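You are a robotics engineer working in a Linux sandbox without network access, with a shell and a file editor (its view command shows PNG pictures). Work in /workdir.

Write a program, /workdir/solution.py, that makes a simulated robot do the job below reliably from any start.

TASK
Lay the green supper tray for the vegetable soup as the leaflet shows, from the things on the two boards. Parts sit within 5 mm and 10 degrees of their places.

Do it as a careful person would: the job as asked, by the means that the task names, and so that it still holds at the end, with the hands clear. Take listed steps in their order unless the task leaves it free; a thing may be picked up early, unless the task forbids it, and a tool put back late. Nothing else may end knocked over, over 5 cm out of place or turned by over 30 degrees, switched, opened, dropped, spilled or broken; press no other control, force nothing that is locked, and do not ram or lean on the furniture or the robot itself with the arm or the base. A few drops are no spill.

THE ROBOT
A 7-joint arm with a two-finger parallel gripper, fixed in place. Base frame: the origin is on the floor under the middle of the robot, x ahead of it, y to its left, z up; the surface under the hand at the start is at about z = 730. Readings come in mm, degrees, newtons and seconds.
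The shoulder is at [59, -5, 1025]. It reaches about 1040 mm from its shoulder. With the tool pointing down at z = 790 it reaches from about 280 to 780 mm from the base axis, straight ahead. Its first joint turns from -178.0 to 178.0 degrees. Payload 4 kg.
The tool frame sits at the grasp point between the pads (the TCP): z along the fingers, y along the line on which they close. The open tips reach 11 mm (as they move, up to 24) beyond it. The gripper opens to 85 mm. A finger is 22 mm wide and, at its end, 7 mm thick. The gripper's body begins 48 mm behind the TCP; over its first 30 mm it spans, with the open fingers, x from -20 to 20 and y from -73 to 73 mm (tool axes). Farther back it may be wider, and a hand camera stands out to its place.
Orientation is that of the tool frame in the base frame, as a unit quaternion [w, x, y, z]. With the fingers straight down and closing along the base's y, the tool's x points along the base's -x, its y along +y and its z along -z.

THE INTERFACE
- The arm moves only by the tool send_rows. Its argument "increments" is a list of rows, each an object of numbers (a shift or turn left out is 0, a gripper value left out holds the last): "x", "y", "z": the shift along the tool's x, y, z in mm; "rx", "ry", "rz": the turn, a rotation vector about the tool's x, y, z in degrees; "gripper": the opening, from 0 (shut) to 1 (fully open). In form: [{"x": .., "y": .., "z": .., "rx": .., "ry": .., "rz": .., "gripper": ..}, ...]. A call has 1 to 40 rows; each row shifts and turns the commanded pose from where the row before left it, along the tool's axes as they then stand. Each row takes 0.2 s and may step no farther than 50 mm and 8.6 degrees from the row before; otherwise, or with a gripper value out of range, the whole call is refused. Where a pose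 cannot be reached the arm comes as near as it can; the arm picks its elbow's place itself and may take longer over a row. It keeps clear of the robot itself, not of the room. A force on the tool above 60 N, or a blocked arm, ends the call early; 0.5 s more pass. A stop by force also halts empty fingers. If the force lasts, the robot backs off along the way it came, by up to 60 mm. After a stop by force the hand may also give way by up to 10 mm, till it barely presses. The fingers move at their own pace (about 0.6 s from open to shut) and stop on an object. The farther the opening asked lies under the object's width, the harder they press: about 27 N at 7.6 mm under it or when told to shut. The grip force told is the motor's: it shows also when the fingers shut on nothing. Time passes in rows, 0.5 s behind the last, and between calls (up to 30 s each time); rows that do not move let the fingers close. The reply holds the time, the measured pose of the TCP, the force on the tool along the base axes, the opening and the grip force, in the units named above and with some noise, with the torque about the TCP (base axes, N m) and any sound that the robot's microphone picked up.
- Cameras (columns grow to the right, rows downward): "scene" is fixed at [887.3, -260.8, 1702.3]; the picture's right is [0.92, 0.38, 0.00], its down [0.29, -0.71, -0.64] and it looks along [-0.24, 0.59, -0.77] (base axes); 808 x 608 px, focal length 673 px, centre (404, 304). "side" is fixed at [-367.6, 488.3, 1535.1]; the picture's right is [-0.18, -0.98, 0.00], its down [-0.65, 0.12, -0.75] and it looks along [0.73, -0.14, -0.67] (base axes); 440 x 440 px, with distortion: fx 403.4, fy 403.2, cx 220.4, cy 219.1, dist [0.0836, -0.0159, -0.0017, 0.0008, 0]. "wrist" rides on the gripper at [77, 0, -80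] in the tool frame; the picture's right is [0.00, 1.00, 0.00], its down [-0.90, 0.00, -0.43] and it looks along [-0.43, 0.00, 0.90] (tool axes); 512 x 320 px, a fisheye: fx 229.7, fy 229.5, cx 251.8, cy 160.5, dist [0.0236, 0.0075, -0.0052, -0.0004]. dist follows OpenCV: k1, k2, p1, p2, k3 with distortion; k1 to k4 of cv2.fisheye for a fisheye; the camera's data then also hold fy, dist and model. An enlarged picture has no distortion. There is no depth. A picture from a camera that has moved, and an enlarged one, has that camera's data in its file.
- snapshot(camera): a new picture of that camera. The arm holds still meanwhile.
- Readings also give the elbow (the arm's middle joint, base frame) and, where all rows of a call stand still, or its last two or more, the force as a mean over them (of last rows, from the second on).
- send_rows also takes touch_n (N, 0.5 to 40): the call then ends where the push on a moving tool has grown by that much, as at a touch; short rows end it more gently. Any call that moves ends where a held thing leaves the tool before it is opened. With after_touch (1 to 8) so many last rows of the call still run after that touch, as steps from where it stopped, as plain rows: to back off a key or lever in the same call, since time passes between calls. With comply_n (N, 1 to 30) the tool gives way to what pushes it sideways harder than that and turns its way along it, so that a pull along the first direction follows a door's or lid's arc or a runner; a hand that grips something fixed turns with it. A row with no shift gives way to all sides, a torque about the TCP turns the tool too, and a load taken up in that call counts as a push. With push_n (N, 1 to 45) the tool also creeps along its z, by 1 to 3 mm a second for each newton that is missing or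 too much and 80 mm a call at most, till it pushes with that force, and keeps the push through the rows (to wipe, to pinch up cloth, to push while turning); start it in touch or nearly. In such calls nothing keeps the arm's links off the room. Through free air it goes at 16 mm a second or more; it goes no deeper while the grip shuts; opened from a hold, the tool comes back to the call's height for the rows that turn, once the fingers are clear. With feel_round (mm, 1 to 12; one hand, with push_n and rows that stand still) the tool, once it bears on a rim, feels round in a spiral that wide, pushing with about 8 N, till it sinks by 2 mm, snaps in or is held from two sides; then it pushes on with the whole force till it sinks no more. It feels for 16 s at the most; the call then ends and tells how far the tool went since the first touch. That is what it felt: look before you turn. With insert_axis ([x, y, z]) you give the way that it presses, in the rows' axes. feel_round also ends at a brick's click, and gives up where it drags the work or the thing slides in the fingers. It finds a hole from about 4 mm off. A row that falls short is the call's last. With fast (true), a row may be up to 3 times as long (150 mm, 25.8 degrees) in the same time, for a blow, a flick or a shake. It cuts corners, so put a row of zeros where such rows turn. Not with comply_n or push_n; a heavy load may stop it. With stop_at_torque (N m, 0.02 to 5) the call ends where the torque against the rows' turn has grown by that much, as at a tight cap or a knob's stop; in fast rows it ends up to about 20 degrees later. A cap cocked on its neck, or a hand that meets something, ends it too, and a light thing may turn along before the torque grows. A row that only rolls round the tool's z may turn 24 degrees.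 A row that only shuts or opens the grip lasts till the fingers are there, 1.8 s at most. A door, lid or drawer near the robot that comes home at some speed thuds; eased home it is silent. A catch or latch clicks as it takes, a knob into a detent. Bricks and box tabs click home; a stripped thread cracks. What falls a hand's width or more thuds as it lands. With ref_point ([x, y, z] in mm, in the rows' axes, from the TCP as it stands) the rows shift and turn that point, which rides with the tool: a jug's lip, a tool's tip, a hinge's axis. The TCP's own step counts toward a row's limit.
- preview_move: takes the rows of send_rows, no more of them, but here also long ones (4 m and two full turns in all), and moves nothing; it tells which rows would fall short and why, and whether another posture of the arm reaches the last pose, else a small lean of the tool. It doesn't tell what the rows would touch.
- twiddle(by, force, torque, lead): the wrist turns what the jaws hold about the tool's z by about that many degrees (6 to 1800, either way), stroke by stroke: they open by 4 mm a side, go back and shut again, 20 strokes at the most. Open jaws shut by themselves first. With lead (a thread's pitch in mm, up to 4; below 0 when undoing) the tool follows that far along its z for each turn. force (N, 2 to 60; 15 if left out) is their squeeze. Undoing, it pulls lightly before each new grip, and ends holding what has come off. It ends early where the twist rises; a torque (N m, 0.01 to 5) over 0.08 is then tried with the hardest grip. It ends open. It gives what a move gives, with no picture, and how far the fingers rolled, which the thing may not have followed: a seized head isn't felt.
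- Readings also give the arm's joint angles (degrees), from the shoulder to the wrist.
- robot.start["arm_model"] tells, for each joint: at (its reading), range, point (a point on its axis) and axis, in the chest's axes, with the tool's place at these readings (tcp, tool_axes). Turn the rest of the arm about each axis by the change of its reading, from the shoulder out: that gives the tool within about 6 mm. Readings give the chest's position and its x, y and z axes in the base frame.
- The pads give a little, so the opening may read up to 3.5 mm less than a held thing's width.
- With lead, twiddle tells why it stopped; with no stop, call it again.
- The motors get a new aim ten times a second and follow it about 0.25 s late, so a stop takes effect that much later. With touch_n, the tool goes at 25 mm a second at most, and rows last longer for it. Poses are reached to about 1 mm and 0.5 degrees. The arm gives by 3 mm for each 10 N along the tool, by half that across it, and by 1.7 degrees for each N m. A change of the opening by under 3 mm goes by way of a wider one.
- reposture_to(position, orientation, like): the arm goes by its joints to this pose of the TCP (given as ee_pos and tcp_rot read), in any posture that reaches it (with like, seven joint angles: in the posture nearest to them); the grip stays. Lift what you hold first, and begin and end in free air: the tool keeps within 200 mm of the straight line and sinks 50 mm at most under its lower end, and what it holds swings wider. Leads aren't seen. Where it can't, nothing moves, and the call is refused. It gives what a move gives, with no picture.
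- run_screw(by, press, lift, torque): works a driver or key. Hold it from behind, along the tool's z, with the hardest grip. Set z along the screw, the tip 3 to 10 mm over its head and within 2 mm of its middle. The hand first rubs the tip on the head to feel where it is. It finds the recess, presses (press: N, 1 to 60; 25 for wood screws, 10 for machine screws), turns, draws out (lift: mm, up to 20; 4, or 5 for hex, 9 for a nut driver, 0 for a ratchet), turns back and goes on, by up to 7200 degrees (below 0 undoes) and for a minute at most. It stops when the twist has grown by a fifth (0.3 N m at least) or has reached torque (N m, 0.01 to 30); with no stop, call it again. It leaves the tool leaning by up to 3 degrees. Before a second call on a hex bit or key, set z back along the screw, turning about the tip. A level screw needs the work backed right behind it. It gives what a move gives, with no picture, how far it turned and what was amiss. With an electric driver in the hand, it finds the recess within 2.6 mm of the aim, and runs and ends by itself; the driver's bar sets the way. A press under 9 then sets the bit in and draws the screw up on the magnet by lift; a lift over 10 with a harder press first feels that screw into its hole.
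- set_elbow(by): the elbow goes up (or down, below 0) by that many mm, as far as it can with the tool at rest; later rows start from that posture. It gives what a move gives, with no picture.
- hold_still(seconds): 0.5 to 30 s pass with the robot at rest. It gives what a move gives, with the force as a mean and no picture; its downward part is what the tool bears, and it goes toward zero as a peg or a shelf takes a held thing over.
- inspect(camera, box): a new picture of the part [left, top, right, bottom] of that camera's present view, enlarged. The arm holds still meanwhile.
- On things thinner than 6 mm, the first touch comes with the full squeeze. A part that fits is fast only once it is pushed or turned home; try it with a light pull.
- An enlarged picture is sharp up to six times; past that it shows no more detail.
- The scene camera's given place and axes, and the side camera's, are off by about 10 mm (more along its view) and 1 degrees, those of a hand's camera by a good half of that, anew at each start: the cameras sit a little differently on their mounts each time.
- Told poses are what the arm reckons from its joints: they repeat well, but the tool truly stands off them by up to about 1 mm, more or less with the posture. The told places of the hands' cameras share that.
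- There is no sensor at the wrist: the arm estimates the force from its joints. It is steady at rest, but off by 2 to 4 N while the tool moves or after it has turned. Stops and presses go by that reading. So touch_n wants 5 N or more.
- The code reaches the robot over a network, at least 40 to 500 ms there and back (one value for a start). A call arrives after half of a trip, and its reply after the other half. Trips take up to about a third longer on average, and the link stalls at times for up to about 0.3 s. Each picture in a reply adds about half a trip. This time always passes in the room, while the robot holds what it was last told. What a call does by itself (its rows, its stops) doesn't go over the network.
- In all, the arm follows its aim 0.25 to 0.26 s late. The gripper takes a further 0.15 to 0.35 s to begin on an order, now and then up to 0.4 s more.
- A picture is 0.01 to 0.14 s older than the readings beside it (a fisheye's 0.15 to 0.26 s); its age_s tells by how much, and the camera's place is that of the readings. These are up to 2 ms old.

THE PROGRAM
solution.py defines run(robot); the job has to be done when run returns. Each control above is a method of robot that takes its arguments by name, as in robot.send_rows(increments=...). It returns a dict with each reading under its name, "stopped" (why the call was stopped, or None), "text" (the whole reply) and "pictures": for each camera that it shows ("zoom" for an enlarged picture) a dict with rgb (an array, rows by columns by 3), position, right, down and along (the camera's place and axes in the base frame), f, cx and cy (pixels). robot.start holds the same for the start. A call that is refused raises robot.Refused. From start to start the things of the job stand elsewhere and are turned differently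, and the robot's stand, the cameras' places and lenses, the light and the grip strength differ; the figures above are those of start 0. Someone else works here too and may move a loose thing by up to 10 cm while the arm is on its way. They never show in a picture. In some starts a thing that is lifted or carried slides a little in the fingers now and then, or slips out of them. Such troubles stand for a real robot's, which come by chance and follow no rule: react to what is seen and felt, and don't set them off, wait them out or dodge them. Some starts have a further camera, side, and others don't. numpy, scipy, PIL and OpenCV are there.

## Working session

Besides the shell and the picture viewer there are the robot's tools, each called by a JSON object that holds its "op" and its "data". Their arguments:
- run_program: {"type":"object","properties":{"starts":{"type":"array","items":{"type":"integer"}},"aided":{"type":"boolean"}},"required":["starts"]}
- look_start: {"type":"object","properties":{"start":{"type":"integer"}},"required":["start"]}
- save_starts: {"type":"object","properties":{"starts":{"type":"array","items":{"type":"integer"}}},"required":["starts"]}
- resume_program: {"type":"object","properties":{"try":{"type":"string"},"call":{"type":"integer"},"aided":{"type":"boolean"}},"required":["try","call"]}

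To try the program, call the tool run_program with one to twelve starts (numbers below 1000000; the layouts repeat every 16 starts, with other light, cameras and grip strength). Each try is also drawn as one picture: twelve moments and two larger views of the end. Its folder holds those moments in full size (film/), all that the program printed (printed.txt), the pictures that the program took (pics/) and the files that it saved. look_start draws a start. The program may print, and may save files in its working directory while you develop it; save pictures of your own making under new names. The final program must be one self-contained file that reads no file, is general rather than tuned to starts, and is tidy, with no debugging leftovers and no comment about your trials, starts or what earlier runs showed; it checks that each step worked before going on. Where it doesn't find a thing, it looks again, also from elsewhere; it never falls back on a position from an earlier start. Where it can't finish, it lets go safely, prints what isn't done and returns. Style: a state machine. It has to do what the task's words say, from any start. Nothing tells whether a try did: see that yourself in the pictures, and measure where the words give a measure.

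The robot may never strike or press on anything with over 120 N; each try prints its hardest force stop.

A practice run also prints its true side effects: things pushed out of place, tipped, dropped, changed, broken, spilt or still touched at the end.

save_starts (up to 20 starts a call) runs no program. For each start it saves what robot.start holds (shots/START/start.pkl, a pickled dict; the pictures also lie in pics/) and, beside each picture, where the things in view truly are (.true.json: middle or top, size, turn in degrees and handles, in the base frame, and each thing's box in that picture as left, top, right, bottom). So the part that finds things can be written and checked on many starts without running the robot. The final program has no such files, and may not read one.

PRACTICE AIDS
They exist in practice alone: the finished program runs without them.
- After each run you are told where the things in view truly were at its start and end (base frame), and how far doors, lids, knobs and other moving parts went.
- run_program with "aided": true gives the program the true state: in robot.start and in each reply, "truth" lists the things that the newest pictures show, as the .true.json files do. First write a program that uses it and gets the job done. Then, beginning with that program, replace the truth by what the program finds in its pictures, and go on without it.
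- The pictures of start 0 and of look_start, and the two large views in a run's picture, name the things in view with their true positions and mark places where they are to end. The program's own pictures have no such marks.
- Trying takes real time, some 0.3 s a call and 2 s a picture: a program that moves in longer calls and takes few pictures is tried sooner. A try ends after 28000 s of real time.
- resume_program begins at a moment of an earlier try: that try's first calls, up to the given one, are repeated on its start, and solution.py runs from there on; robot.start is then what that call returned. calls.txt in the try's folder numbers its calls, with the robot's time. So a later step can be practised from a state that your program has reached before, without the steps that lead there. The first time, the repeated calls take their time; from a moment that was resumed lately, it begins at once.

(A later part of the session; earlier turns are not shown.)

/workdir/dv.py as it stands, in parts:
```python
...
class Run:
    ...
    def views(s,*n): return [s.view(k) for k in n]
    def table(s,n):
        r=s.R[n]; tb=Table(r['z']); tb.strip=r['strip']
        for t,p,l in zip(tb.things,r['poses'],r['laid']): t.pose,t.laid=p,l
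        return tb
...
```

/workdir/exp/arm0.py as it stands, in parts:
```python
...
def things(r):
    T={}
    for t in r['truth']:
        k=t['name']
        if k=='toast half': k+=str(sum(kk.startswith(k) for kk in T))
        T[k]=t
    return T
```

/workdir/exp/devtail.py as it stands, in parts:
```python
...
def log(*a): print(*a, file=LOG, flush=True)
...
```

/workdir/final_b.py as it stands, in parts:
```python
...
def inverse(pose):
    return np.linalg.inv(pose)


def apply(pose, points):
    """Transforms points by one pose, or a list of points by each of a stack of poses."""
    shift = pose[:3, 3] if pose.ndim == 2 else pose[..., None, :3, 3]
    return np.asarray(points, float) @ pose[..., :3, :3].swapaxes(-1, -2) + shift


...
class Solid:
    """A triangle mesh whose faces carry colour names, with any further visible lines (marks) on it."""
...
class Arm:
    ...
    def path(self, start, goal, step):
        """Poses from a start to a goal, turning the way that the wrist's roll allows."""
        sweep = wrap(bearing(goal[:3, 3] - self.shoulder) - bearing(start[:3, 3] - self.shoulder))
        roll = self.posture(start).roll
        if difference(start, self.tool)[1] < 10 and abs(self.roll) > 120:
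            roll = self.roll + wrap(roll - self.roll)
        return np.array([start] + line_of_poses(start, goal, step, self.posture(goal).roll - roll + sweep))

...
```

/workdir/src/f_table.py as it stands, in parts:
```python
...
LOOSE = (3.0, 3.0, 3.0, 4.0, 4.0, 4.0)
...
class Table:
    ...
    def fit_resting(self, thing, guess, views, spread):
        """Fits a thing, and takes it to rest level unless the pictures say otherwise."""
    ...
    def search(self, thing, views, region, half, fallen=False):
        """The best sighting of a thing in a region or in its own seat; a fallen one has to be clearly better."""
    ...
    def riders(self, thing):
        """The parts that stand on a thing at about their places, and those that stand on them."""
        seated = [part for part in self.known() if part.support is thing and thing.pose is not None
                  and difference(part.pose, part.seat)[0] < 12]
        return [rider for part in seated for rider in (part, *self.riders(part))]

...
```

{"op": "run_program", "data": {"starts": [109,110,111,112,113,114,115,116,117,118,119,120], "aided": true}}

```text
start 109: the program ran to its end; ended at 848 s after 572 calls; force stops 0; side effects: none; picture: runs/033_start109/film.png
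truly, at the start (base frame, mm): green supper tray middle [518.0, -100.0, 738.0], turned -90.0 degrees; cruet block middle [612.0, -395.0, 752.0], turned -90.0 degrees; olive oil cruet middle [546.0, -325.0, 797.0], turned 50.0 degrees; salt pot middle [516.0, -603.0, 761.0], turned 164.0 degrees; pepper pot middle [457.0, -301.0, 769.0], turned 152.0 degrees; almond oil cruet middle [455.0, -410.0, 797.0], turned -9.0 degrees; yellow saucer middle [616.0, 373.0, 747.0], turned -172.0 degrees; yellow bowl middle [678.0, 170.0, 762.0], turned -76.0 degrees; toast rack middle [547.0, 226.0, 754.0], turned -2.0 degrees; toast half middle [457.0, -498.0, 768.0], turned -90.0 degrees; toast half middle [493.0, -498.0, 768.0], turned -90.0 degrees; toast half middle [529.0, -498.0, 768.0], turned -90.0 degrees; yellow spoon middle [483.0, 287.0, 750.0], turned -92.0 degrees; beech board middle [542.0, -420.0, 742.0], turned -90.0 degrees
truly, at the end (base frame, mm): green supper tray middle [518.0, -100.0, 738.0], turned -90.0 degrees; cruet block middle [586.0, -101.0, 747.0], turned -90.0 degrees; olive oil cruet middle [587.0, -28.0, 798.0], turned 81.0 degrees; salt pot middle [585.0, -76.0, 770.0], turned -166.0 degrees; pepper pot middle [586.0, -126.0, 770.0], turned 172.0 degrees; almond oil cruet middle [586.0, -174.0, 798.0], turned 15.0 degrees; yellow saucer middle [490.0, -18.0, 744.0], turned -176.0 degrees; yellow bowl middle [490.0, -18.0, 765.0], turned -42.0 degrees; toast rack middle [488.0, -198.0, 749.0], turned -90.0 degrees; toast half middle [512.0, -197.0, 769.0], turned -91.0 degrees; toast half middle [461.0, -196.0, 769.0], turned -90.0 degrees; toast half middle [488.0, -197.0, 769.0], turned -91.0 degrees; yellow spoon middle [482.0, -113.0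, 745.0], turned 179.0 degrees; bread slice middle [812.0, -143.0, 769.0]; bread plate middle [795.0, -134.0, 749.0], turned -90.0 degrees; bread slice middle [818.0, -103.0, 760.0]
The cruet block has slipped out of the fingers.
The tray is laid.
real 1405 {'survey': 1, 'inspect': 23, 'search': 13, 'grasp': 13, 'lost': 1, 'release': 12, 'review': 1}

start 110: the program ran to its end; ended at 699 s after 522 calls; force stops 0; side effects: none; picture: runs/033_start110/film.png
truly, at the start (base frame, mm): green supper tray middle [513.0, 172.0, 738.0], turned -44.0 degrees; cruet block middle [828.0, -31.0, 752.0], turned 115.0 degrees; olive oil cruet middle [715.0, -67.0, 797.0], turned 115.0 degrees; salt pot middle [605.0, -55.0, 769.0], turned 109.0 degrees; pepper pot middle [766.0, -252.0, 760.0], turned 55.0 degrees; almond oil cruet middle [634.0, -116.0, 788.0], turned -105.0 degrees; yellow saucer middle [300.0, 543.0, 748.0], turned 180.0 degrees; yellow bowl middle [361.0, 374.0, 766.0], turned -47.0 degrees; toast rack middle [294.0, 291.0, 754.0], turned -132.0 degrees; toast half middle [746.0, -170.0, 768.0], turned -45.0 degrees; toast half middle [772.0, -145.0, 768.0], turned -45.0 degrees; toast half middle [797.0, -119.0, 768.0], turned -45.0 degrees; yellow spoon middle [191.0, 394.0, 750.0], turned -47.0 degrees; beech board middle [281.0, 401.0, 734.0], turned -47.0 degrees; tumbler middle [389.0, 672.0, 776.0], turned -45.0 degrees; tumbler middle [268.0, 721.0, 776.0], turned -45.0 degrees
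truly, at the end (base frame, mm): green supper tray middle [513.0, 172.0, 738.0], turned -44.0 degrees; cruet block middle [561.0, 221.0, 747.0], turned 136.0 degrees; olive oil cruet middle [509.0, 271.0, 798.0], turned 159.0 degrees; salt pot middle [544.0, 237.0, 770.0], turned 143.0 degrees; pepper pot middle [577.0, 204.0, 770.0], turned 148.0 degrees; almond oil cruet middle [613.0, 170.0, 798.0], turned -76.0 degrees; yellow saucer middle [432.0, 206.0, 744.0], turned 165.0 degrees; yellow bowl middle [432.0, 206.0, 765.0], turned -67.0 degrees; toast rack middle [561.0, 81.0, 749.0], turned -44.0 degrees; toast half middle [561.0, 82.0, 769.0], turned -44.0 degrees; toast half middle [543.0, 62.0, 769.0], turned -44.0 degrees; toast half middle [578.0, 99.0, 769.0], turned -44.0 degrees; yellow spoon middle [496.0, 136.0, 745.0], turned -134.0 degrees; bread slice middle [746.0, 332.0, 769.0]; bread plate middle [728.0, 326.0, 749.0], turned -45.0 degrees; bread slice middle [722.0, 364.0, 760.0]
The tray is laid.
real 1339 {'survey': 1, 'inspect': 19, 'search': 10, 'grasp': 12, 'release': 12, 'review': 1}

start 111: the program ran to its end; ended at 944 s after 577 calls; force stops 0; side effects: none; picture: runs/033_start111/film.png
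truly, at the start (base frame, mm): green supper tray middle [373.0, 350.0, 738.0], turned -45.0 degrees; cruet block middle [641.0, 154.0, 752.0], turned -45.0 degrees; olive oil cruet middle [533.0, 144.0, 797.0], turned -160.0 degrees; salt pot middle [661.0, 289.0, 760.0], turned 113.0 degrees; pepper pot middle [498.0, 53.0, 769.0], turned 164.0 degrees; almond oil cruet middle [708.0, -74.0, 788.0], turned 122.0 degrees; yellow saucer middle [127.0, 678.0, 749.0], turned -48.0 degrees; yellow bowl middle [264.0, 591.0, 766.0], turned -117.0 degrees; toast rack middle [146.0, 498.0, 754.0], turned 42.0 degrees; toast half middle [605.0, -29.0, 768.0], turned -45.0 degrees; toast half middle [630.0, -3.0, 768.0], turned -45.0 degrees; toast half middle [655.0, 22.0, 768.0], turned -45.0 degrees; yellow spoon middle [57.0, 594.0, 750.0], turned -48.0 degrees; beech board middle [147.0, 599.0, 734.0], turned -48.0 degrees
truly, at the end (base frame, mm): green supper tray middle [374.0, 350.0, 738.0], turned -45.0 degrees; cruet block middle [421.0, 399.0, 747.0], turned -45.0 degrees; olive oil cruet middle [370.0, 451.0, 798.0], turned -117.0 degrees; salt pot middle [404.0, 416.0, 770.0], turned 171.0 degrees; pepper pot middle [439.0, 382.0, 770.0], turned -156.0 degrees; almond oil cruet middle [474.0, 347.0, 798.0], turned 177.0 degrees; yellow saucer middle [293.0, 387.0, 744.0], turned -28.0 degrees; yellow bowl middle [294.0, 388.0, 765.0], turned -141.0 degrees; toast rack middle [422.0, 260.0, 749.0], turned -45.0 degrees; toast half middle [404.0, 241.0, 769.0], turned -45.0 degrees; toast half middle [421.0, 259.0, 769.0], turned -44.0 degrees; toast half middle [438.0, 278.0, 769.0], turned -45.0 degrees; yellow spoon middle [358.0, 313.0, 745.0], turned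 -135.0 degrees; soup spoon middle [496.0, 557.0, 768.0], turned -48.0 degrees; bread slice middle [604.0, 473.0, 769.0]; bread plate middle [587.0, 467.0, 749.0], turned -45.0 degrees
The tray is laid.
real 1448 {'survey': 1, 'search': 11, 'inspect': 21, 'grasp': 13, 'release': 13, 'review': 1}

start 112: the program ran to its end; ended at 644 s after 523 calls; force stops 0; side effects: none; picture: runs/033_start112/film.png
truly, at the start (base frame, mm): green supper tray middle [461.0, 402.0, 738.0], turned -43.0 degrees; cruet block middle [712.0, 224.0, 752.0], turned -45.0 degrees; olive oil cruet middle [672.0, 162.0, 797.0], turned 30.0 degrees; salt pot middle [735.0, 386.0, 760.0], turned -116.0 degrees; pepper pot middle [597.0, 55.0, 760.0], turned 72.0 degrees; almond oil cruet middle [551.0, 191.0, 797.0], turned -171.0 degrees; yellow saucer middle [192.0, 694.0, 749.0], turned -48.0 degrees; yellow bowl middle [312.0, 612.0, 766.0], turned -43.0 degrees; toast rack middle [211.0, 513.0, 754.0], turned 42.0 degrees; toast half middle [675.0, 42.0, 768.0], turned -45.0 degrees; toast half middle [701.0, 67.0, 768.0], turned -45.0 degrees; toast half middle [726.0, 93.0, 768.0], turned -45.0 degrees; yellow spoon middle [122.0, 610.0, 750.0], turned -48.0 degrees; beech board middle [680.0, 157.0, 742.0], turned -45.0 degrees
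truly, at the end (base frame, mm): green supper tray middle [461.0, 402.0, 738.0], turned -43.0 degrees; cruet block middle [508.0, 452.0, 747.0], turned -43.0 degrees; olive oil cruet middle [455.0, 503.0, 798.0], turned 65.0 degrees; salt pot middle [490.0, 469.0, 770.0], turned -87.0 degrees; pepper pot middle [526.0, 436.0, 770.0], turned 110.0 degrees; almond oil cruet middle [561.0, 403.0, 798.0], turned -147.0 degrees; yellow saucer middle [380.0, 437.0, 744.0], turned -37.0 degrees; yellow bowl middle [380.0, 437.0, 765.0], turned -63.0 degrees; toast rack middle [511.0, 313.0, 749.0], turned -43.0 degrees; toast half middle [511.0, 313.0, 769.0], turned -43.0 degrees; toast half middle [493.0, 294.0, 769.0], turned -43.0 degrees; toast half middle [528.0, 332.0, 769.0], turned -43.0 degrees; yellow spoon middle [444.0, 367.0, 745.0], turned -133.0 degrees; bread slice middle [675.0, 544.0, 769.0]; bread plate middle [657.0, 538.0, 749.0], turned -45.0 degrees; soup spoon middle [567.0, 628.0, 768.0], turned -48.0 degrees
The tray is laid.
real 1238 {'survey': 1, 'inspect': 17, 'search': 11, 'grasp': 12, 'release': 12, 'review': 1}

start 113: the program ran to its end; ended at 820 s after 568 calls; force stops 0; side effects: none; picture: runs/033_start113/film.png
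truly, at the start (base frame, mm): green supper tray middle [469.0, -71.0, 738.0], turned -91.0 degrees; cruet block middle [568.0, -379.0, 752.0], turned -88.0 degrees; olive oil cruet middle [692.0, -252.0, 788.0], turned 132.0 degrees; salt pot middle [671.0, -417.0, 760.0], turned -116.0 degrees; pepper pot middle [393.0, -309.0, 769.0], turned 60.0 degrees; almond oil cruet middle [494.0, -384.0, 797.0], turned 59.0 degrees; yellow saucer middle [576.0, 406.0, 749.0], turned 4.0 degrees; yellow bowl middle [639.0, 248.0, 757.0], turned -177.0 degrees; toast rack middle [461.0, 217.0, 754.0], turned -153.0 degrees; toast half middle [416.0, -486.0, 768.0], turned -88.0 degrees; toast half middle [452.0, -485.0, 768.0], turned -88.0 degrees; toast half middle [488.0, -484.0, 768.0], turned -88.0 degrees; yellow spoon middle [406.0, 359.0, 750.0], turned -87.0 degrees; beech board middle [499.0, -406.0, 742.0], turned -88.0 degrees; bread slice middle [761.0, -93.0, 769.0]; bread slice middle [773.0, -127.0, 759.0]
truly, at the end (base frame, mm): green supper tray middle [469.0, -71.0, 738.0], turned -91.0 degrees; cruet block middle [537.0, -71.0, 747.0], turned -91.0 degrees; olive oil cruet middle [538.0, 2.0, 798.0], turned 157.0 degrees; salt pot middle [537.0, -48.0, 770.0], turned -46.0 degrees; pepper pot middle [536.0, -95.0, 770.0], turned 96.0 degrees; almond oil cruet middle [535.0, -144.0, 798.0], turned 79.0 degrees; yellow saucer middle [438.0, 14.0, 744.0], turned 0.0 degrees; yellow bowl middle [439.0, 14.0, 765.0], turned 153.0 degrees; toast rack middle [436.0, -168.0, 749.0], turned -91.0 degrees; toast half middle [435.0, -167.0, 769.0], turned -91.0 degrees; toast half middle [461.0, -167.0, 769.0], turned -91.0 degrees; toast half middle [410.0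, -167.0, 769.0], turned -91.0 degrees; yellow spoon middle [432.0, -83.0, 745.0], turned 179.0 degrees; bread slice middle [761.0, -93.0, 769.0]; bread plate middle [745.0, -85.0, 749.0], turned -90.0 degrees; bread slice middle [768.0, -53.0, 760.0]
The tray is laid.
real 1382 {'survey': 1, 'search': 13, 'inspect': 22, 'grasp': 12, 'release': 12, 'review': 1}

start 114: the program ran to its end; ended at 823 s after 558 calls; force stops 0; side effects: none; picture: runs/033_start114/film.png
truly, at the start (base frame, mm): green supper tray middle [547.0, -86.0, 738.0], turned -84.0 degrees; cruet block middle [657.0, -430.0, 751.0], turned -162.0 degrees; olive oil cruet middle [478.0, -390.0, 797.0], turned 35.0 degrees; salt pot middle [740.0, -302.0, 760.0], turned 69.0 degrees; pepper pot middle [682.0, -313.0, 760.0], turned -8.0 degrees; almond oil cruet middle [473.0, -606.0, 788.0], turned 129.0 degrees; yellow saucer middle [600.0, 382.0, 749.0], turned -3.0 degrees; yellow bowl middle [630.0, 210.0, 766.0], turned 128.0 degrees; toast rack middle [482.0, 174.0, 754.0], turned -169.0 degrees; toast half middle [457.0, -498.0, 768.0], turned -90.0 degrees; toast half middle [493.0, -498.0, 768.0], turned -90.0 degrees; toast half middle [529.0, -498.0, 768.0], turned -90.0 degrees; yellow spoon middle [468.0, 318.0, 750.0], turned -76.0 degrees; beech board middle [549.0, 280.0, 734.0], turned -76.0 degrees; soup spoon middle [795.0, -8.0, 768.0], turned -93.0 degrees; soup bowl middle [794.0, 19.0, 758.0], turned -90.0 degrees
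truly, at the end (base frame, mm): green supper tray middle [547.0, -86.0, 738.0], turned -84.0 degrees; cruet block middle [616.0, -80.0, 747.0], turned -85.0 degrees; olive oil cruet middle [609.0, -7.0, 798.0], turned 81.0 degrees; salt pot middle [614.0, -56.0, 770.0], turned 127.0 degrees; pepper pot middle [618.0, -104.0, 770.0], turned 32.0 degrees; almond oil cruet middle [623.0, -152.0, 798.0], turned 151.0 degrees; yellow saucer middle [510.0, -8.0, 744.0], turned 11.0 degrees; yellow bowl middle [510.0, -7.0, 765.0], turned 116.0 degrees; toast rack middle [527.0, -188.0, 749.0], turned 96.0 degrees; toast half middle [551.0, -185.0, 769.0], turned -84.0 degrees; toast half middle [500.0, -190.0, 769.0], turned -84.0 degrees; toast half middle [526.0, -187.0, 769.0], turned -85.0 degrees; yellow spoon middle [512.0, -103.0, 745.0], turned -174.0 degrees; bread slice middle [811.0, -143.0, 769.0]; bread plate middle [795.0, -135.0, 749.0], turned -90.0 degrees; soup spoon middle [795.0, -8.0, 768.0], turned -93.0 degrees
The tray is laid.
real 1367 {'survey': 1, 'inspect': 22, 'search': 11, 'grasp': 12, 'release': 12, 'review': 1}

start 115: the program ran to its end; ended at 764 s after 532 calls; force stops 0; side effects: none; picture: runs/033_start115/film.png
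truly, at the start (base frame, mm): green supper tray middle [453.0, 407.0, 738.0], turned -43.0 degrees; cruet block middle [712.0, 224.0, 752.0], turned -45.0 degrees; olive oil cruet middle [561.0, 139.0, 797.0], turned -157.0 degrees; salt pot middle [582.0, 60.0, 760.0], turned -179.0 degrees; pepper pot middle [612.0, 217.0, 769.0], turned -75.0 degrees; almond oil cruet middle [757.0, 442.0, 788.0], turned 148.0 degrees; yellow saucer middle [192.0, 725.0, 749.0], turned -159.0 degrees; yellow bowl middle [396.0, 690.0, 757.0], turned -46.0 degrees; toast rack middle [195.0, 517.0, 754.0], turned -22.0 degrees; toast half middle [675.0, 42.0, 768.0], turned -45.0 degrees; toast half middle [701.0, 67.0, 768.0], turned -45.0 degrees; toast half middle [726.0, 93.0, 768.0], turned -45.0 degrees; yellow spoon middle [130.0, 620.0, 750.0], turned -46.0 degrees; beech board middle [680.0, 157.0, 742.0], turned -45.0 degrees
truly, at the end (base frame, mm): green supper tray middle [453.0, 407.0, 738.0], turned -43.0 degrees; cruet block middle [500.0, 457.0, 747.0], turned -43.0 degrees; olive oil cruet middle [446.0, 507.0, 798.0], turned -124.0 degrees; salt pot middle [483.0, 473.0, 770.0], turned -134.0 degrees; pepper pot middle [517.0, 441.0, 770.0], turned -50.0 degrees; almond oil cruet middle [554.0, 407.0, 798.0], turned 110.0 degrees; yellow saucer middle [370.0, 443.0, 744.0], turned -155.0 degrees; yellow bowl middle [370.0, 443.0, 765.0], turned -30.0 degrees; toast rack middle [504.0, 319.0, 749.0], turned -43.0 degrees; toast half middle [520.0, 337.0, 769.0], turned -43.0 degrees; toast half middle [502.0, 318.0, 769.0], turned -43.0 degrees; toast half middle [486.0, 300.0, 769.0], turned -43.0 degrees; yellow spoon middle [437.0, 372.0, 745.0],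 turned -133.0 degrees; bread slice middle [675.0, 544.0, 769.0]; bread plate middle [657.0, 538.0, 749.0], turned -45.0 degrees; soup spoon middle [567.0, 628.0, 768.0], turned -48.0 degrees
The tray is laid.
real 1307 {'survey': 1, 'inspect': 19, 'search': 11, 'grasp': 12, 'release': 12, 'review': 1}

start 116: the program ran to its end; ended at 693 s after 554 calls; force stops 0; side effects: none; picture: runs/033_start116/film.png
truly, at the start (base frame, mm): green supper tray middle [447.0, 320.0, 738.0], turned -45.0 degrees; cruet block middle [712.0, 154.0, 752.0], turned -45.0 degrees; olive oil cruet middle [839.0, 253.0, 788.0], turned 84.0 degrees; salt pot middle [566.0, 166.0, 769.0], turned -110.0 degrees; pepper pot middle [612.0, -31.0, 760.0], turned -92.0 degrees; almond oil cruet middle [585.0, 53.0, 797.0], turned -107.0 degrees; yellow saucer middle [217.0, 687.0, 749.0], turned -23.0 degrees; yellow bowl middle [302.0, 530.0, 766.0], turned -44.0 degrees; toast rack middle [227.0, 452.0, 754.0], turned 46.0 degrees; toast half middle [675.0, -29.0, 768.0], turned -45.0 degrees; toast half middle [701.0, -3.0, 768.0], turned -45.0 degrees; toast half middle [726.0, 22.0, 768.0], turned -45.0 degrees; yellow spoon middle [131.0, 541.0, 750.0], turned -44.0 degrees; beech board middle [680.0, 87.0, 742.0], turned -45.0 degrees; bread slice middle [675.0, 473.0, 769.0]; bread plate middle [657.0, 468.0, 749.0], turned -45.0 degrees
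truly, at the end (base frame, mm): green supper tray middle [447.0, 320.0, 738.0], turned -45.0 degrees; cruet block middle [496.0, 368.0, 747.0], turned -45.0 degrees; olive oil cruet middle [444.0, 420.0, 798.0], turned 166.0 degrees; salt pot middle [479.0, 386.0, 770.0], turned -88.0 degrees; pepper pot middle [512.0, 351.0, 770.0], turned -55.0 degrees; almond oil cruet middle [548.0, 317.0, 798.0], turned -83.0 degrees; yellow saucer middle [367.0, 357.0, 744.0], turned -43.0 degrees; yellow bowl middle [367.0, 357.0, 765.0], turned -47.0 degrees; toast rack middle [495.0, 228.0, 749.0], turned -45.0 degrees; toast half middle [512.0, 246.0, 769.0], turned -46.0 degrees; toast half middle [476.0, 210.0, 769.0], turned -46.0 degrees; toast half middle [495.0, 227.0, 769.0], turned -45.0 degrees; yellow spoon middle [430.0, 285.0, 745.0], turned -135.0 degrees; bread slice middle [675.0, 473.0, 769.0]; bread plate middle [657.0, 468.0, 749.0], turned -45.0 degrees; bread slice middle [651.0, 505.0, 760.0]
The tray is laid.
real 1289 {'survey': 1, 'inspect': 22, 'search': 12, 'grasp': 12, 'release': 12, 'review': 1}

start 117: the program ran to its end; ended at 887 s after 637 calls; force stops 0; side effects: none; picture: runs/033_start117/film.png
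truly, at the start (base frame, mm): green supper tray middle [363.0, 311.0, 738.0], turned -43.0 degrees; cruet block middle [622.0, 141.0, 752.0], turned -46.0 degrees; olive oil cruet middle [674.0, 339.0, 788.0], turned -43.0 degrees; salt pot middle [719.0, 281.0, 760.0], turned 149.0 degrees; pepper pot middle [739.0, 213.0, 760.0], turned 164.0 degrees; almond oil cruet middle [498.0, 162.0, 797.0], turned 122.0 degrees; yellow saucer middle [146.0, 684.0, 749.0], turned 120.0 degrees; yellow bowl middle [258.0, 574.0, 766.0], turned -66.0 degrees; toast rack middle [144.0, 476.0, 754.0], turned 45.0 degrees; toast half middle [583.0, -41.0, 768.0], turned -46.0 degrees; toast half middle [609.0, -15.0, 768.0], turned -46.0 degrees; toast half middle [634.0, 10.0, 768.0], turned -46.0 degrees; yellow spoon middle [50.0, 567.0, 750.0], turned -45.0 degrees; beech board middle [589.0, 75.0, 742.0], turned -46.0 degrees; bread slice middle [604.0, 473.0, 769.0]; bread plate middle [587.0, 467.0, 749.0], turned -45.0 degrees
truly, at the end (base frame, mm): green supper tray middle [363.0, 311.0, 738.0], turned -43.0 degrees; cruet block middle [410.0, 361.0, 747.0], turned -43.0 degrees; olive oil cruet middle [357.0, 411.0, 798.0], turned 18.0 degrees; salt pot middle [393.0, 376.0, 770.0], turned -159.0 degrees; pepper pot middle [428.0, 343.0, 770.0], turned -126.0 degrees; almond oil cruet middle [463.0, 311.0, 798.0], turned 140.0 degrees; yellow saucer middle [282.0, 346.0, 744.0], turned 126.0 degrees; yellow bowl middle [282.0, 346.0, 765.0], turned -76.0 degrees; toast rack middle [412.0, 219.0, 749.0], turned -43.0 degrees; toast half middle [428.0, 238.0, 769.0], turned -43.0 degrees; toast half middle [412.0, 220.0, 769.0], turned -43.0 degrees; toast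 half middle [393.0, 200.0, 769.0], turned -43.0 degrees; yellow spoon middle [347.0, 275.0, 745.0], turned -134.0 degrees; bread plate middle [587.0, 467.0, 749.0], turned -45.0 degrees; bread slice middle [604.0, 473.0, 769.0]; soup spoon middle [496.0, 557.0, 768.0], turned -48.0 degrees
The tray is laid.
real 1509 {'survey': 1, 'inspect': 22, 'search': 11, 'grasp': 14, 'release': 14, 'review': 2}

start 118: the program ran to its end; ended at 694 s after 526 calls; force stops 0; side effects: none; picture: runs/033_start118/film.png
truly, at the start (base frame, mm): green supper tray middle [482.0, 279.0, 738.0], turned -43.0 degrees; cruet block middle [745.0, 122.0, 752.0], turned -45.0 degrees; olive oil cruet middle [793.0, 302.0, 788.0], turned 5.0 degrees; salt pot middle [634.0, 65.0, 769.0], turned 15.0 degrees; pepper pot middle [611.0, -20.0, 760.0], turned -15.0 degrees; almond oil cruet middle [839.0, -86.0, 788.0], turned 46.0 degrees; yellow saucer middle [206.0, 658.0, 749.0], turned -32.0 degrees; yellow bowl middle [405.0, 603.0, 757.0], turned -165.0 degrees; toast rack middle [219.0, 418.0, 754.0], turned 136.0 degrees; toast half middle [708.0, -60.0, 768.0], turned -45.0 degrees; toast half middle [734.0, -35.0, 768.0], turned -45.0 degrees; toast half middle [759.0, -10.0, 768.0], turned -45.0 degrees; yellow spoon middle [150.0, 515.0, 750.0], turned -52.0 degrees; bread slice middle [710.0, 438.0, 769.0]; bread plate middle [693.0, 432.0, 749.0], turned -45.0 degrees; soup spoon middle [603.0, 522.0, 768.0], turned -48.0 degrees
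truly, at the end (base frame, mm): green supper tray middle [482.0, 279.0, 738.0], turned -43.0 degrees; cruet block middle [528.0, 330.0, 747.0], turned -43.0 degrees; olive oil cruet middle [474.0, 380.0, 798.0], turned 53.0 degrees; salt pot middle [510.0, 346.0, 770.0], turned 50.0 degrees; pepper pot middle [546.0, 313.0, 770.0], turned 25.0 degrees; almond oil cruet middle [581.0, 281.0, 798.0], turned 109.0 degrees; yellow saucer middle [400.0, 315.0, 744.0], turned -25.0 degrees; yellow bowl middle [399.0, 315.0, 765.0], turned -155.0 degrees; toast rack middle [532.0, 191.0, 749.0], turned 137.0 degrees; toast half middle [549.0, 209.0, 769.0], turned -43.0 degrees; toast half middle [513.0, 172.0, 769.0], turned -43.0 degrees; toast half middle [531.0, 191.0, 769.0], turned -43.0 degrees; yellow spoon middle [466.0, 244.0, 745.0], turned -134.0 degrees; bread slice middle [710.0, 438.0, 769.0]; bread plate middle [693.0, 432.0, 749.0], turned -45.0 degrees; bread slice middle [686.0, 470.0, 760.0]
The tray is laid.
real 1256 {'survey': 1, 'inspect': 18, 'search': 10, 'grasp': 12, 'release': 12, 'review': 1}

start 119: the program ran to its end; ended at 689 s after 582 calls; force stops 0; side effects: none; picture: runs/033_start119/film.png
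truly, at the start (base frame, mm): green supper tray middle [512.0, 234.0, 738.0], turned -45.0 degrees; cruet block middle [850.0, 93.0, 750.0], turned 148.0 degrees; olive oil cruet middle [701.0, 48.0, 797.0], turned 92.0 degrees; salt pot middle [621.0, -46.0, 761.0], turned 82.0 degrees; pepper pot middle [810.0, 252.0, 760.0], turned -122.0 degrees; almond oil cruet middle [643.0, 26.0, 797.0], turned -133.0 degrees; yellow saucer middle [194.0, 643.0, 746.0], turned 124.0 degrees; yellow bowl middle [370.0, 487.0, 766.0], turned -34.0 degrees; toast rack middle [310.0, 398.0, 754.0], turned 56.0 degrees; toast half middle [746.0, -99.0, 768.0], turned -45.0 degrees; toast half middle [771.0, -74.0, 768.0], turned -45.0 degrees; toast half middle [797.0, -48.0, 768.0], turned -45.0 degrees; yellow spoon middle [200.0, 469.0, 750.0], turned -34.0 degrees; beech board middle [285.0, 496.0, 734.0], turned -34.0 degrees; soup bowl middle [618.0, 504.0, 758.0], turned -45.0 degrees; soup spoon middle [638.0, 486.0, 768.0], turned -48.0 degrees
truly, at the end (base frame, mm): green supper tray middle [512.0, 234.0, 738.0], turned -45.0 degrees; cruet block middle [561.0, 283.0, 747.0], turned 136.0 degrees; olive oil cruet middle [510.0, 334.0, 798.0], turned 123.0 degrees; salt pot middle [544.0, 299.0, 770.0], turned 115.0 degrees; pepper pot middle [578.0, 266.0, 770.0], turned -81.0 degrees; almond oil cruet middle [613.0, 232.0, 798.0], turned -107.0 degrees; yellow saucer middle [434.0, 273.0, 744.0], turned 127.0 degrees; yellow bowl middle [434.0, 273.0, 765.0], turned -47.0 degrees; toast rack middle [560.0, 145.0, 749.0], turned 135.0 degrees; toast half middle [578.0, 163.0, 769.0], turned -45.0 degrees; toast half middle [542.0, 127.0, 769.0], turned -45.0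 degrees; toast half middle [560.0, 147.0, 769.0], turned -45.0 degrees; yellow spoon middle [495.0, 200.0, 745.0], turned -135.0 degrees; soup spoon middle [638.0, 486.0, 768.0], turned -48.0 degrees; bread slice middle [746.0, 402.0, 769.0]; bread plate middle [728.0, 397.0, 749.0], turned -45.0 degrees
The tray is laid.
real 1326 {'survey': 1, 'inspect': 19, 'search': 12, 'grasp': 13, 'release': 13, 'review': 1}

start 120: the program ran to its end; ended at 643 s after 537 calls; force stops 0; side effects: none; picture: runs/033_start120/film.png
truly, at the start (base frame, mm): green supper tray middle [420.0, 305.0, 738.0], turned -45.0 degrees; cruet block middle [731.0, 205.0, 743.0], turned -27.0 degrees; olive oil cruet middle [540.0, 17.0, 797.0], turned -2.0 degrees; salt pot middle [626.0, 157.0, 769.0], turned 83.0 degrees; pepper pot middle [605.0, -94.0, 760.0], turned -19.0 degrees; almond oil cruet middle [624.0, 67.0, 797.0], turned -90.0 degrees; yellow saucer middle [154.0, 627.0, 749.0], turned 153.0 degrees; yellow bowl middle [243.0, 501.0, 766.0], turned -42.0 degrees; toast rack middle [178.0, 379.0, 754.0], turned -12.0 degrees; toast half middle [640.0, -64.0, 768.0], turned -45.0 degrees; toast half middle [665.0, -39.0, 768.0], turned -45.0 degrees; toast half middle [691.0, -13.0, 768.0], turned -45.0 degrees; yellow spoon middle [72.0, 507.0, 750.0], turned -42.0 degrees; beech board middle [645.0, 51.0, 742.0], turned -45.0 degrees; bread slice middle [639.0, 438.0, 769.0]
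truly, at the end (base frame, mm): green supper tray middle [420.0, 305.0, 738.0], turned -45.0 degrees; cruet block middle [468.0, 353.0, 747.0], turned -45.0 degrees; olive oil cruet middle [418.0, 405.0, 798.0], turned 50.0 degrees; salt pot middle [452.0, 371.0, 770.0], turned 112.0 degrees; pepper pot middle [485.0, 336.0, 770.0], turned 29.0 degrees; almond oil cruet middle [520.0, 301.0, 798.0], turned -67.0 degrees; yellow saucer middle [338.0, 343.0, 744.0], turned 113.0 degrees; yellow bowl middle [339.0, 343.0, 765.0], turned -56.0 degrees; toast rack middle [468.0, 213.0, 749.0], turned -44.0 degrees; toast half middle [484.0, 231.0, 769.0], turned -44.0 degrees; toast half middle [448.0, 195.0, 769.0], turned -44.0 degrees; toast half middle [467.0, 213.0, 769.0], turned -44.0 degrees; yellow spoon middle [404.0, 269.0, 745.0], turned -135.0 degrees; bread slice middle [639.0, 438.0, 769.0]; bread plate middle [622.0, 432.0, 749.0], turned -45.0 degrees; soup spoon middle [532.0, 522.0, 768.0], turned -48.0 degrees
The tray is laid.
real 1275 {'survey': 1, 'inspect': 20, 'search': 11, 'grasp': 12, 'release': 12, 'review': 1}
```

```bash
cd /workdir && cat > scan.py <<'E'
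import glob,re,sys,numpy as np,collections
num=lambda s:np.array([float(x) for x in s.split()])
for f in sorted(sum([glob.glob(f'runs/{p}_start*/log.txt') for p in sys.argv[1:]],[])):
    out=[]; part=''; tag=''
    for l in open(f):
        if l.startswith(('SHIFT','DROP')): tag=l.strip()
        elif re.match(r'[A-Z_]+ ',l): part=l.strip()
        m=re.search(r'=> (\w+) (\w+).*TRUE err \[(.*?)\] yaw (\S+)',l)
        if m:
            e=np.linalg.norm(num(m[3]))
            if m[1] in('inspect','approach') and m[2]!='SEARCH' and e>5: out.append(f'{part} -> {m[2]} err {e:.0f} ({tag})')
        if re.search(r'=> (approach|grasp) (SEARCH|INSPECT)|=> \w+ (PUT_BACK|LOST|GIVE_UP)|=> search SEARCH|=> verify SEARCH|=> review (SEARCH|CHOOSE)|=> lower ALIGN',l): out.append(part+' '+l.strip()[:150])
        m=re.search(r'=> verify \w+ cpu \S+ offset \[(.*?)\]',l)
        if m and num(m[1])[0]>2.47: out.append(part+' '+l.strip()[:170])
    print(f[5:-8]); [print('    ',o) for o in out]
E
python scan.py 033
```

```text
033_start109
     CARRY cruet block t106.9 => carry PUT_BACK cpu 0.0
033_start110
033_start111
     VERIFY saucer t465.7 => verify CHOOSE cpu 3.2 offset [7.7 0.5] [ 7.3 -1.1  1.6] TRUE err [ 1.   0.3 -1. ] yaw -0.0 tilt 0
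033_start112
033_start113
     APPROACH salt pot t143.6 => approach SEARCH cpu 0.1  TRUE err [-11.8 -72.3  -0.2] yaw -0.0 tilt 0
033_start114
     APPROACH cruet block t89.0 => approach INSPECT cpu 0.0  TRUE err [ 0.7 -0.3  0.7] yaw 0.3 tilt 5
     APPROACH pepper pot t204.8 => approach SEARCH cpu 0.1  TRUE err [-77.   -4.9  -0.5] yaw -0.0 tilt 0
033_start115
033_start116
033_start117
     APPROACH saucer t344.1 => approach SEARCH cpu 0.1  TRUE err [11.5 52.4 -1.1] yaw -0.0 tilt 0
     REVIEW spoon t731.0 => review CHOOSE cpu 7.5 [2.  0.6] [1.3 0.4] [2.1 0.3] [0.7 0.4] [0.8 0.4] [0.4 0.2] [1.2 0.2] [2.1 0.5] [3.4 0.2] [3.8 0.4] [5.4 0.5] [1.6 0.3]
     VERIFY toast t817.3 => verify CHOOSE cpu 3.3 offset [4.6 0.6] [ 2.  -4.1  0.1] TRUE err [-0.7 -0.2 -1.2] yaw -0.3 tilt 0
033_start118
     LOWER almond oil cruet t308.9 => lower ALIGN cpu 0.0
033_start119
     VERIFY saucer t341.2 => verify CHOOSE cpu 2.8 offset [4.7 0.7] [1.9 3.8 1.7] TRUE err [-0.8 -0.1  1.3] yaw -0.0 tilt 0
     VERIFY saucer t384.4 => verify CHOOSE cpu 0.7 offset [3.  0.8] [-0.5  2.9  0.8] TRUE err [-1.2  0.1  0.3] yaw 0.0 tilt 0
033_start120
```

```bash
cd /workdir && grep -v "^    f \|^    pic" runs/033_start117/log.txt | awk '/^VERIFY toast/{c++} c>=1' | grep -E "^[A-Z]|rack|=> (verify|review|align)" | cut -c1-200 | head -120
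```

```text
VERIFY toast rack t513.0
      fit toast rack 3.0 3 sup 0.52 fill 0.79 seen 3.0 moved [-0.  -1.4 -1.4] [0.3 0.7 0. ]
      fit toast rack 1.5 3 sup 0.51 fill 0.79 seen 3.0 moved [ 0.1 -0.1  0.1] [ 0.1  0.1 -0.1]
  => verify CHOOSE cpu 0.9 offset [1.4 0.2] [ 0.9 -1.1  0.1] TRUE err [-1.7 -0.1 -0.8] yaw -0.4 tilt 0
CHOOSE toast rack t515.1
SHIFT toast 17 33 -16
INSPECT toast t515.1
SEARCH toast t522.2
CHOOSE toast t533.7
INSPECT toast t533.7
APPROACH toast t541.1
GRASP toast t546.2
LIFT toast t551.4
CARRY toast t553.5
ALIGN toast t559.5
      fit toast rack 1.5 3 sup 0.52 fill 0.65 seen 2.7 moved [0.1 0.3 0.2] [-0.   0.1  0.1]
      fit toast rack 3.0 3 sup 0.52 fill 0.66 seen 2.7 moved [0.2 0.2 0.6] [0.1 0.6 0.2]
      fit toast rack 1.5 3 sup 0.52 fill 0.65 seen 2.7 moved [-0.   0.1  0.2] [-0.   0.1 -0.1]
  => align ALIGN cpu 0.6 hold change [-0.2 -0.1  0.6] [ 1.1  0.2 -0. ] support TRUE err [-1.7  0.2 -0.7] yaw -0.2 tilt 0 TRUE err [-1.2  0.1  0.3] yaw -0.3 tilt 1
ALIGN toast t562.9
      fit toast rack 1.5 3 sup 0.51 fill 0.60 seen 2.6 moved [ 0.2 -0.   0.1] [-0.   0.1 -0.1]
      fit toast rack 3.0 3 sup 0.51 fill 0.61 seen 2.6 moved [ 0.3 -0.1  0.4] [0.1 0.6 0. ]
      fit toast rack 1.5 3 sup 0.50 fill 0.61 seen 2.6 moved [0.  0.1 0.2] [-0.1  0.2 -0.1]
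  => align LOWER cpu 0.7 hold change [-0.4 -0.2  0.4] [ 1.   0.2 -0. ] support TRUE err [-1.6  0.2 -0.7] yaw -0.3 tilt 0 TRUE err [-0.1  0.1 -0.9] yaw -0.3 tilt 1
LOWER toast t565.2
RELEASE toast t568.8
VERIFY toast t571.8
      fit toast rack 3.0 3 sup 0.49 fill 0.71 seen 2.3 moved [-0.4  0.2  0.1] [0.2 0.7 0.2]
      fit toast rack 1.5 3 sup 0.48 fill 0.72 seen 2.3 moved [ 0.3 -0.   0.1] [-0.   0.1 -0.1]
  => verify CHOOSE cpu 1.0 offset [0.9 0.6] [-0.7 -0.6  0. ] TRUE err [-1.   0.2 -0.8] yaw -0.3 tilt 0
CHOOSE toast t574.2
SHIFT toast 9 7 -19
INSPECT toast t574.2
APPROACH toast t579.6
GRASP toast t585.0
LIFT toast t590.0
CARRY toast t592.1
ALIGN toast t597.3
      fit toast rack 1.5 3 sup 0.41 fill 0.39 seen 1.8 moved [-0.8  0.3  0.1] [ 0.  -0.  -0.2]
      fit toast rack 3.0 3 sup 0.42 fill 0.39 seen 1.8 moved [-0.8  0.2  0.4] [ 0.2 -0.1 -0.3]
      fit toast rack 1.5 3 sup 0.41 fill 0.39 seen 1.8 moved [-0.1  0.2  0.1] [ 0.  0. -0.]
  => align ALIGN cpu 0.6 hold change [-0.1 -0.1  0.1] [0.7 0.2 0.1] support TRUE err [-1.7  0.7 -0.5] yaw -0.5 tilt 0 TRUE err [-1.1  0.  -0.2] yaw -0.2 tilt 1
ALIGN toast t600.9
      fit toast rack 1.5 3 sup 0.39 fill 0.36 seen 1.6 moved [ 0.1 -0.   0.1] [ 0. -0.  0.]
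      fit toast rack 3.0 3 sup 0.40 fill 0.37 seen 1.6 moved [ 0.3 -0.2  0.9] [ 1.5 -0.4 -0.1]
      fit toast rack 1.5 3 sup 0.39 fill 0.36 seen 1.6 moved [-0.3 -0.3  0.1] [ 0.  -0.   0.1]
  => align LOWER cpu 0.6 hold change [-0.4 -0.  -0.4] [0.8 0.3 0. ] support TRUE err [-1.6  0.7 -0.5] yaw -0.5 tilt 0 TRUE err [-0.5  0.6  0.3] yaw 0.4 tilt 0
LOWER toast t603.1
RELEASE toast t606.5
VERIFY toast t609.2
      fit toast rack 3.0 3 sup 0.43 fill 0.67 seen 1.4 moved [ 1.  -0.2  1.1] [0.3 0.4 0.4]
      fit toast rack 1.5 3 sup 0.43 fill 0.65 seen 1.4 moved [ 0.2 -0.2  0.2] [ 0.   0.  -0.2]
  => verify CHOOSE cpu 1.1 offset [0.3 0.5] [-0.1 -0.2  0.1] TRUE err [-0.  -0.7 -0.5] yaw -0.9 tilt 0
CHOOSE toast t612.3
SHIFT toast 26 292 -26
INSPECT toast t612.3
SEARCH toast t618.3
CHOOSE toast t630.8
INSPECT toast t630.8
APPROACH toast t637.8
GRASP toast t643.7
LIFT toast t648.7
CARRY toast t650.8
ALIGN toast t655.8
      fit toast rack 1.5 3 sup 0.47 fill 0.50 seen 1.3 moved [-1.  -0.3  0.2] [0.  0.1 0.2]
      fit toast rack 3.0 3 sup 0.47 fill 0.50 seen 1.3 moved [-0.8 -0.7  1.2] [0.2 0.5 0.3]
      fit toast rack 1.5 3 sup 0.48 fill 0.49 seen 1.3 moved [-0.3  0.6  0.2] [ 0.   0.1 -0.1]
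  => align ALIGN cpu 0.6 hold change [-0.1  0.5  0.3] [0.1 0.2 0.2] support TRUE err [-1.5 -0.3 -0.3] yaw -0.2 tilt 0 TRUE err [-0.3  0.4 -0. ] yaw -0.2 tilt 1
ALIGN toast t660.9
      fit toast rack 1.5 3 sup 0.41 fill 0.31 seen 1.0 moved [ 0.3 -0.2  0.1] [ 0.   0.  -0.1]
      fit toast rack 3.0 3 sup 0.40 fill 0.32 seen 1.0 moved [0.1 0.1 0.5] [ 0.4  0.1 -0.1]
      fit toast rack 1.5 3 sup 0.41 fill 0.30 seen 1.1 moved [ 0.2 -0.3  0.1] [-0.   0.  -0.1]
  => align LOWER cpu 0.5 hold change [ 0.1  0.2 -0.1] [ 0.2 -0.1  0.1] support TRUE err [-1.3 -0.4 -0.4] yaw -0.4 tilt 0 TRUE err [-1.  -0.2 -0. ] yaw -0.2 tilt 0
LOWER toast t662.9
RELEASE toast t666.5
VERIFY toast t669.4
      fit toast rack 3.0 3 sup 0.41 fill 0.52 seen 0.8 moved [-0.2  3.6 -0.1] [ 1.6 -0.7  1. ]
      fit toast rack 3.0 3 sup 0.46 fill 0.51 seen 0.8 moved [-0.8  0.6 -2.3] [-1.1  1.7 -0.3]
      fit toast rack 1.5 3 sup 0.38 fill 0.58 seen 0.7 moved [ 0.2  0.4 -0.1] [ 0.  -0.1 -0.1]
      fit toast rack 1.5 3 sup 0.39 fill 0.45 seen 0.9 moved [ 0.  -0.2  0.2] [-0.   0.1  0.2]
      fit toast rack 3.0 6 sup 0.39 fill 0.40 seen 2.2 moved [ 0.1 -4.3  0.9] [1.3 0.7 0.5]
      fit toast rack 3.0 6 sup 0.40 fill 0.41 seen 2.2 moved [ 1.  -1.3  0.8] [-0.4 -0.2 -0.4]
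      fit toast rack 1.5 6 sup 0.39 fill 0.40 seen 2.2 moved [ 0.1 -0.5  0.3] [-0.   0.1 -0.5]
      fit toast rack 1.5 6 sup 0.36 fill 0.42 seen 2.1 moved [-0.4 -2.8 -0.2] [ 0.2 -0.   0.8]
  => verify CHOOSE cpu 3.5 offset [2.  0.4] [ 1.5 -1.3 -0. ] TRUE err [-0.3 -1.  -0.4] yaw -0.3 tilt 0
CHOOSE toast t677.1
SHIFT spoon 44 100 14
SEARCH spoon t677.1
CHOOSE spoon t691.9
INSPECT spoon t691.9
APPROACH spoon t697.6
GRASP spoon t702.7
LIFT spoon t707.4
CARRY spoon t708.9
ALIGN spoon t714.6
  => align ALIGN cpu 0.4 hold change [-1.2  0.  -0.4] [ 0.7  0.3 -0.1] support TRUE err [-0.3 -0.1 -0.8] yaw -0.5 tilt 0 TRUE err [-1.1 -1.   2.9] yaw -0.2 tilt 23
ALIGN spoon t720.2
  => align LOWER cpu 0.5 hold change [-1.1  0.1 -0.1] [0.6 0.3 0. ] support TRUE err [-0.3 -0.1 -0.8] yaw -0.5 tilt 0 TRUE err [-1.5 -1.1  3.1] yaw -0.5 tilt 23
LOWER spoon t723.2
RELEASE spoon t725.2
VERIFY spoon t728.0
      fit toast rack 1.5 3 sup 0.38 fill 0.48 seen 0.8 moved [0.1 0.6 0.1] [-0.   0.1  0.3]
  => verify CHOOSE cpu 0.7 offset [1.7 0.3] [-1.6  0.2  0.5] TRUE err [-0.8 -0.7  1.5] yaw 0.5 tilt 23
CHOOSE spoon t731.0
REVIEW spoon t731.0
      fit toast rack 3.0 3 sup 0.37 fill 0.52 seen 0.8 moved [0.1 0.7 0.3] [0.4 0.6 0.3]
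      fit toast rack 1.5 3 sup 0.37 fill 0.51 seen 0.8 moved [ 0.1 -0.   0.1] [-0.   0.1 -0. ]
      fit toast rack 3.0 6 sup 0.39 fill 0.45 seen 1.9 moved [-0.3 -0.2  0.7] [0.6 0.6 0.3]
      fit toast rack 1.5 6 sup 0.37 fill 0.44 seen 2.0 moved [-0.   0.   0.2] [-0.   0.1 -0. ]
      fit toast rack 3.0 9 sup 0.38 fill 0.46 seen 1.8 moved [ 0.6  3.3 -0.7] [ 1.6  0.2 -0.5]
      fit toast rack 1.5 9 sup 0.36 fill 0.49 seen 1.8 moved [-0.1 -0.2 -0.1] [ 0.2 -0.1  0.3]
      fit toast rack 3.0 12 sup 0.35 fill 0.40 seen 1.7 moved [ 0.5 -0.5 -0. ] [ 1.4  0.4 -0.4]
      fit toast rack 1.5 12 sup 0.34 fill 0.41 seen 1.8 moved [-0.  -0.4 -0.1] [ 0.1 -0.  -0. ]
  => review CHOOSE cpu 7.5 [2.  0.6] [1.3 0.4] [2.1 0.3] [0.7 0.4] [0.8 0.4] [0.4 0.2] [1.2 0.2] [2.1 0.5] [3.4 0.2] [3.8 0.4] [5.4 0.5] [1.6 0.3] 
CHOOSE spoon t749.6
INSPECT toast t749.6
      fit toast rack 1.5 3 sup 0.37 fill 0.31 seen 1.1 moved [-1.2 -2.5  0.1] [0.  0.1 0.1]
      fit toast rack 3.0 3 sup 0.37 fill 0.32 seen 1.1 moved [-0.7 -3.3  0.8] [0.3 0.9 0.2]
      fit toast rack 1.5 3 sup 0.37 fill 0.31 seen 1.1 moved [-0.   0.1  0.1] [-0.   0.1 -0.1]
APPROACH toast t756.6
```

```bash
cd /workdir && cat > cmp1.py <<'E'
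from dv import *
import sys,collections
NAMES = {'tray': 'green supper tray', 'saucer': 'yellow saucer', 'bowl': 'yellow bowl', 'spoon': 'yellow spoon', 'toast': 'toast half'}
out=[]
for d in sorted(sum([glob.glob(f'runs/{p}') for p in sys.argv[2:]],[])):
    R=Run(os.path.basename(d)); G=[]
    for n,r in enumerate(R.R):
        if r['cam']=='wrist': G.append([n])
        elif G: G[-1].append(n)
    for g in G:
        r=R.R[g[0]]
        if r['state'] not in('align','verify','review') or not r['part']: continue
        tb=R.table(g[0]); p=tb.things[r['part']]; V=None
        for th in ([p.support] if r['state']!='review' else [tb.parts[0],tb.parts[5],tb.parts[7]]):
            load=[x for x in tb.riders(th) if x.laid and x is not p or x.laid and r['state']=='review']
            if not th.support or not load: continue
            T=[t for n in g for t in (R.R[n]['truth'] or []) if t['name']==NAMES.get(th.name,th.name) and 'centre' in t]
            if not T: continue
            V=V or R.views(*g); res=[]
            a=tb.fit_resting(th,th.pose,V,LOOSE); c=th.solid.centre; own=th.solid
            comp=Solid(*[(apply(inverse(th.pose)@x.pose,x.solid.vertices),x.solid.faces,x.solid.paint) for x in [th]+load])
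            th.solid=comp; keep=[x.pose for x in load]
            for x in load: x.pose=None
            b=tb.fit_resting(th,th.pose,V,LOOSE); th.solid=own
            for x,k in zip(load,keep): x.pose=k
            e=[np.hypot(*(apply(q,c)-T[0]['centre'])[:2]) for q in (th.pose,a.pose,b.pose)]
            out.append((th.name,len(load),r['state'],*e,a.merit,b.merit,a.seen/len(V)))
pickle.dump(out,open(sys.argv[1],'wb'))
E
python cmp1.py /tmp/c1.pkl '033_start1[01][0-4]' 032_start87 032_start75 & python cmp1.py /tmp/c2.pkl '033_start1[01][5-9]' 033_start120 032_start77; wait; python - <<'E'
import pickle,numpy as np,collections
o=pickle.load(open('/tmp/c1.pkl','rb'))+pickle.load(open('/tmp/c2.pkl','rb')); D=collections.defaultdict(list)
for r in o: D[r[0],r[1]].append(r[3:])
np.set_printoptions(precision=2,suppress=True)
for k in sorted(D):
    v=np.array(D[k]); print(k,len(v),'believed',np.percentile(v[:,0],[50,90,100]),'plain',np.percentile(v[:,1],[50,90,100]),'comp',np.percentile(v[:,2],[50,90,100]),'merit',np.percentile(v[:,3],[0,50]),np.percentile(v[:,4],[0,50]),'seen',np.percentile(v[:,5],[0,50,100]))
E
```

```text
('cruet block', 1) 51 believed [0.99 1.63 2.51] plain [0.98 1.86 2.77] comp [1.04 1.9  2.69] merit [0.63 0.72] [0.57 0.67] seen [0.58 0.76 0.87]
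('cruet block', 2) 45 believed [0.92 1.73 2.76] plain [0.92 1.47 2.33] comp [0.93 1.45 2.01] merit [0.58 0.69] [0.52 0.59] seen [0.33 0.59 0.7 ]
('cruet block', 3) 46 believed [0.86 1.58 3.26] plain [0.99 1.75 3.26] comp [1.07 1.9  3.43] merit [0.54 0.68] [0.49 0.57] seen [0.29 0.5  0.65]
('cruet block', 4) 49 believed [1.1  1.69 2.53] plain [1.24 1.85 2.81] comp [1.18 1.84 2.65] merit [0.55 0.6 ] [0.49 0.55] seen [0.45 0.49 0.57]
('saucer', 1) 49 believed [0.77 1.37 1.52] plain [1.03 1.56 2.1 ] comp [1.08 1.51 2.1 ] merit [0.39 0.6 ] [0.41 0.47] seen [0.24 0.29 0.34]
('toast rack', 1) 45 believed [0.81 1.92 2.69] plain [0.94 1.82 2.68] comp [0.81 1.73 2.81] merit [0.2  0.44] [0.28 0.46] seen [0.47 0.55 0.64]
('toast rack', 2) 58 believed [0.99 3.42 4.54] plain [1.02 3.22 4.37] comp [0.97 1.65 4.07] merit [0.18 0.38] [0.25 0.46] seen [0.26 0.38 0.55]
('toast rack', 3) 49 believed [0.84 1.6  4.55] plain [0.96 2.12 3.9 ] comp [0.72 1.65 3.89] merit [0.18 0.37] [0.36 0.45] seen [0.24 0.3  0.48]
```

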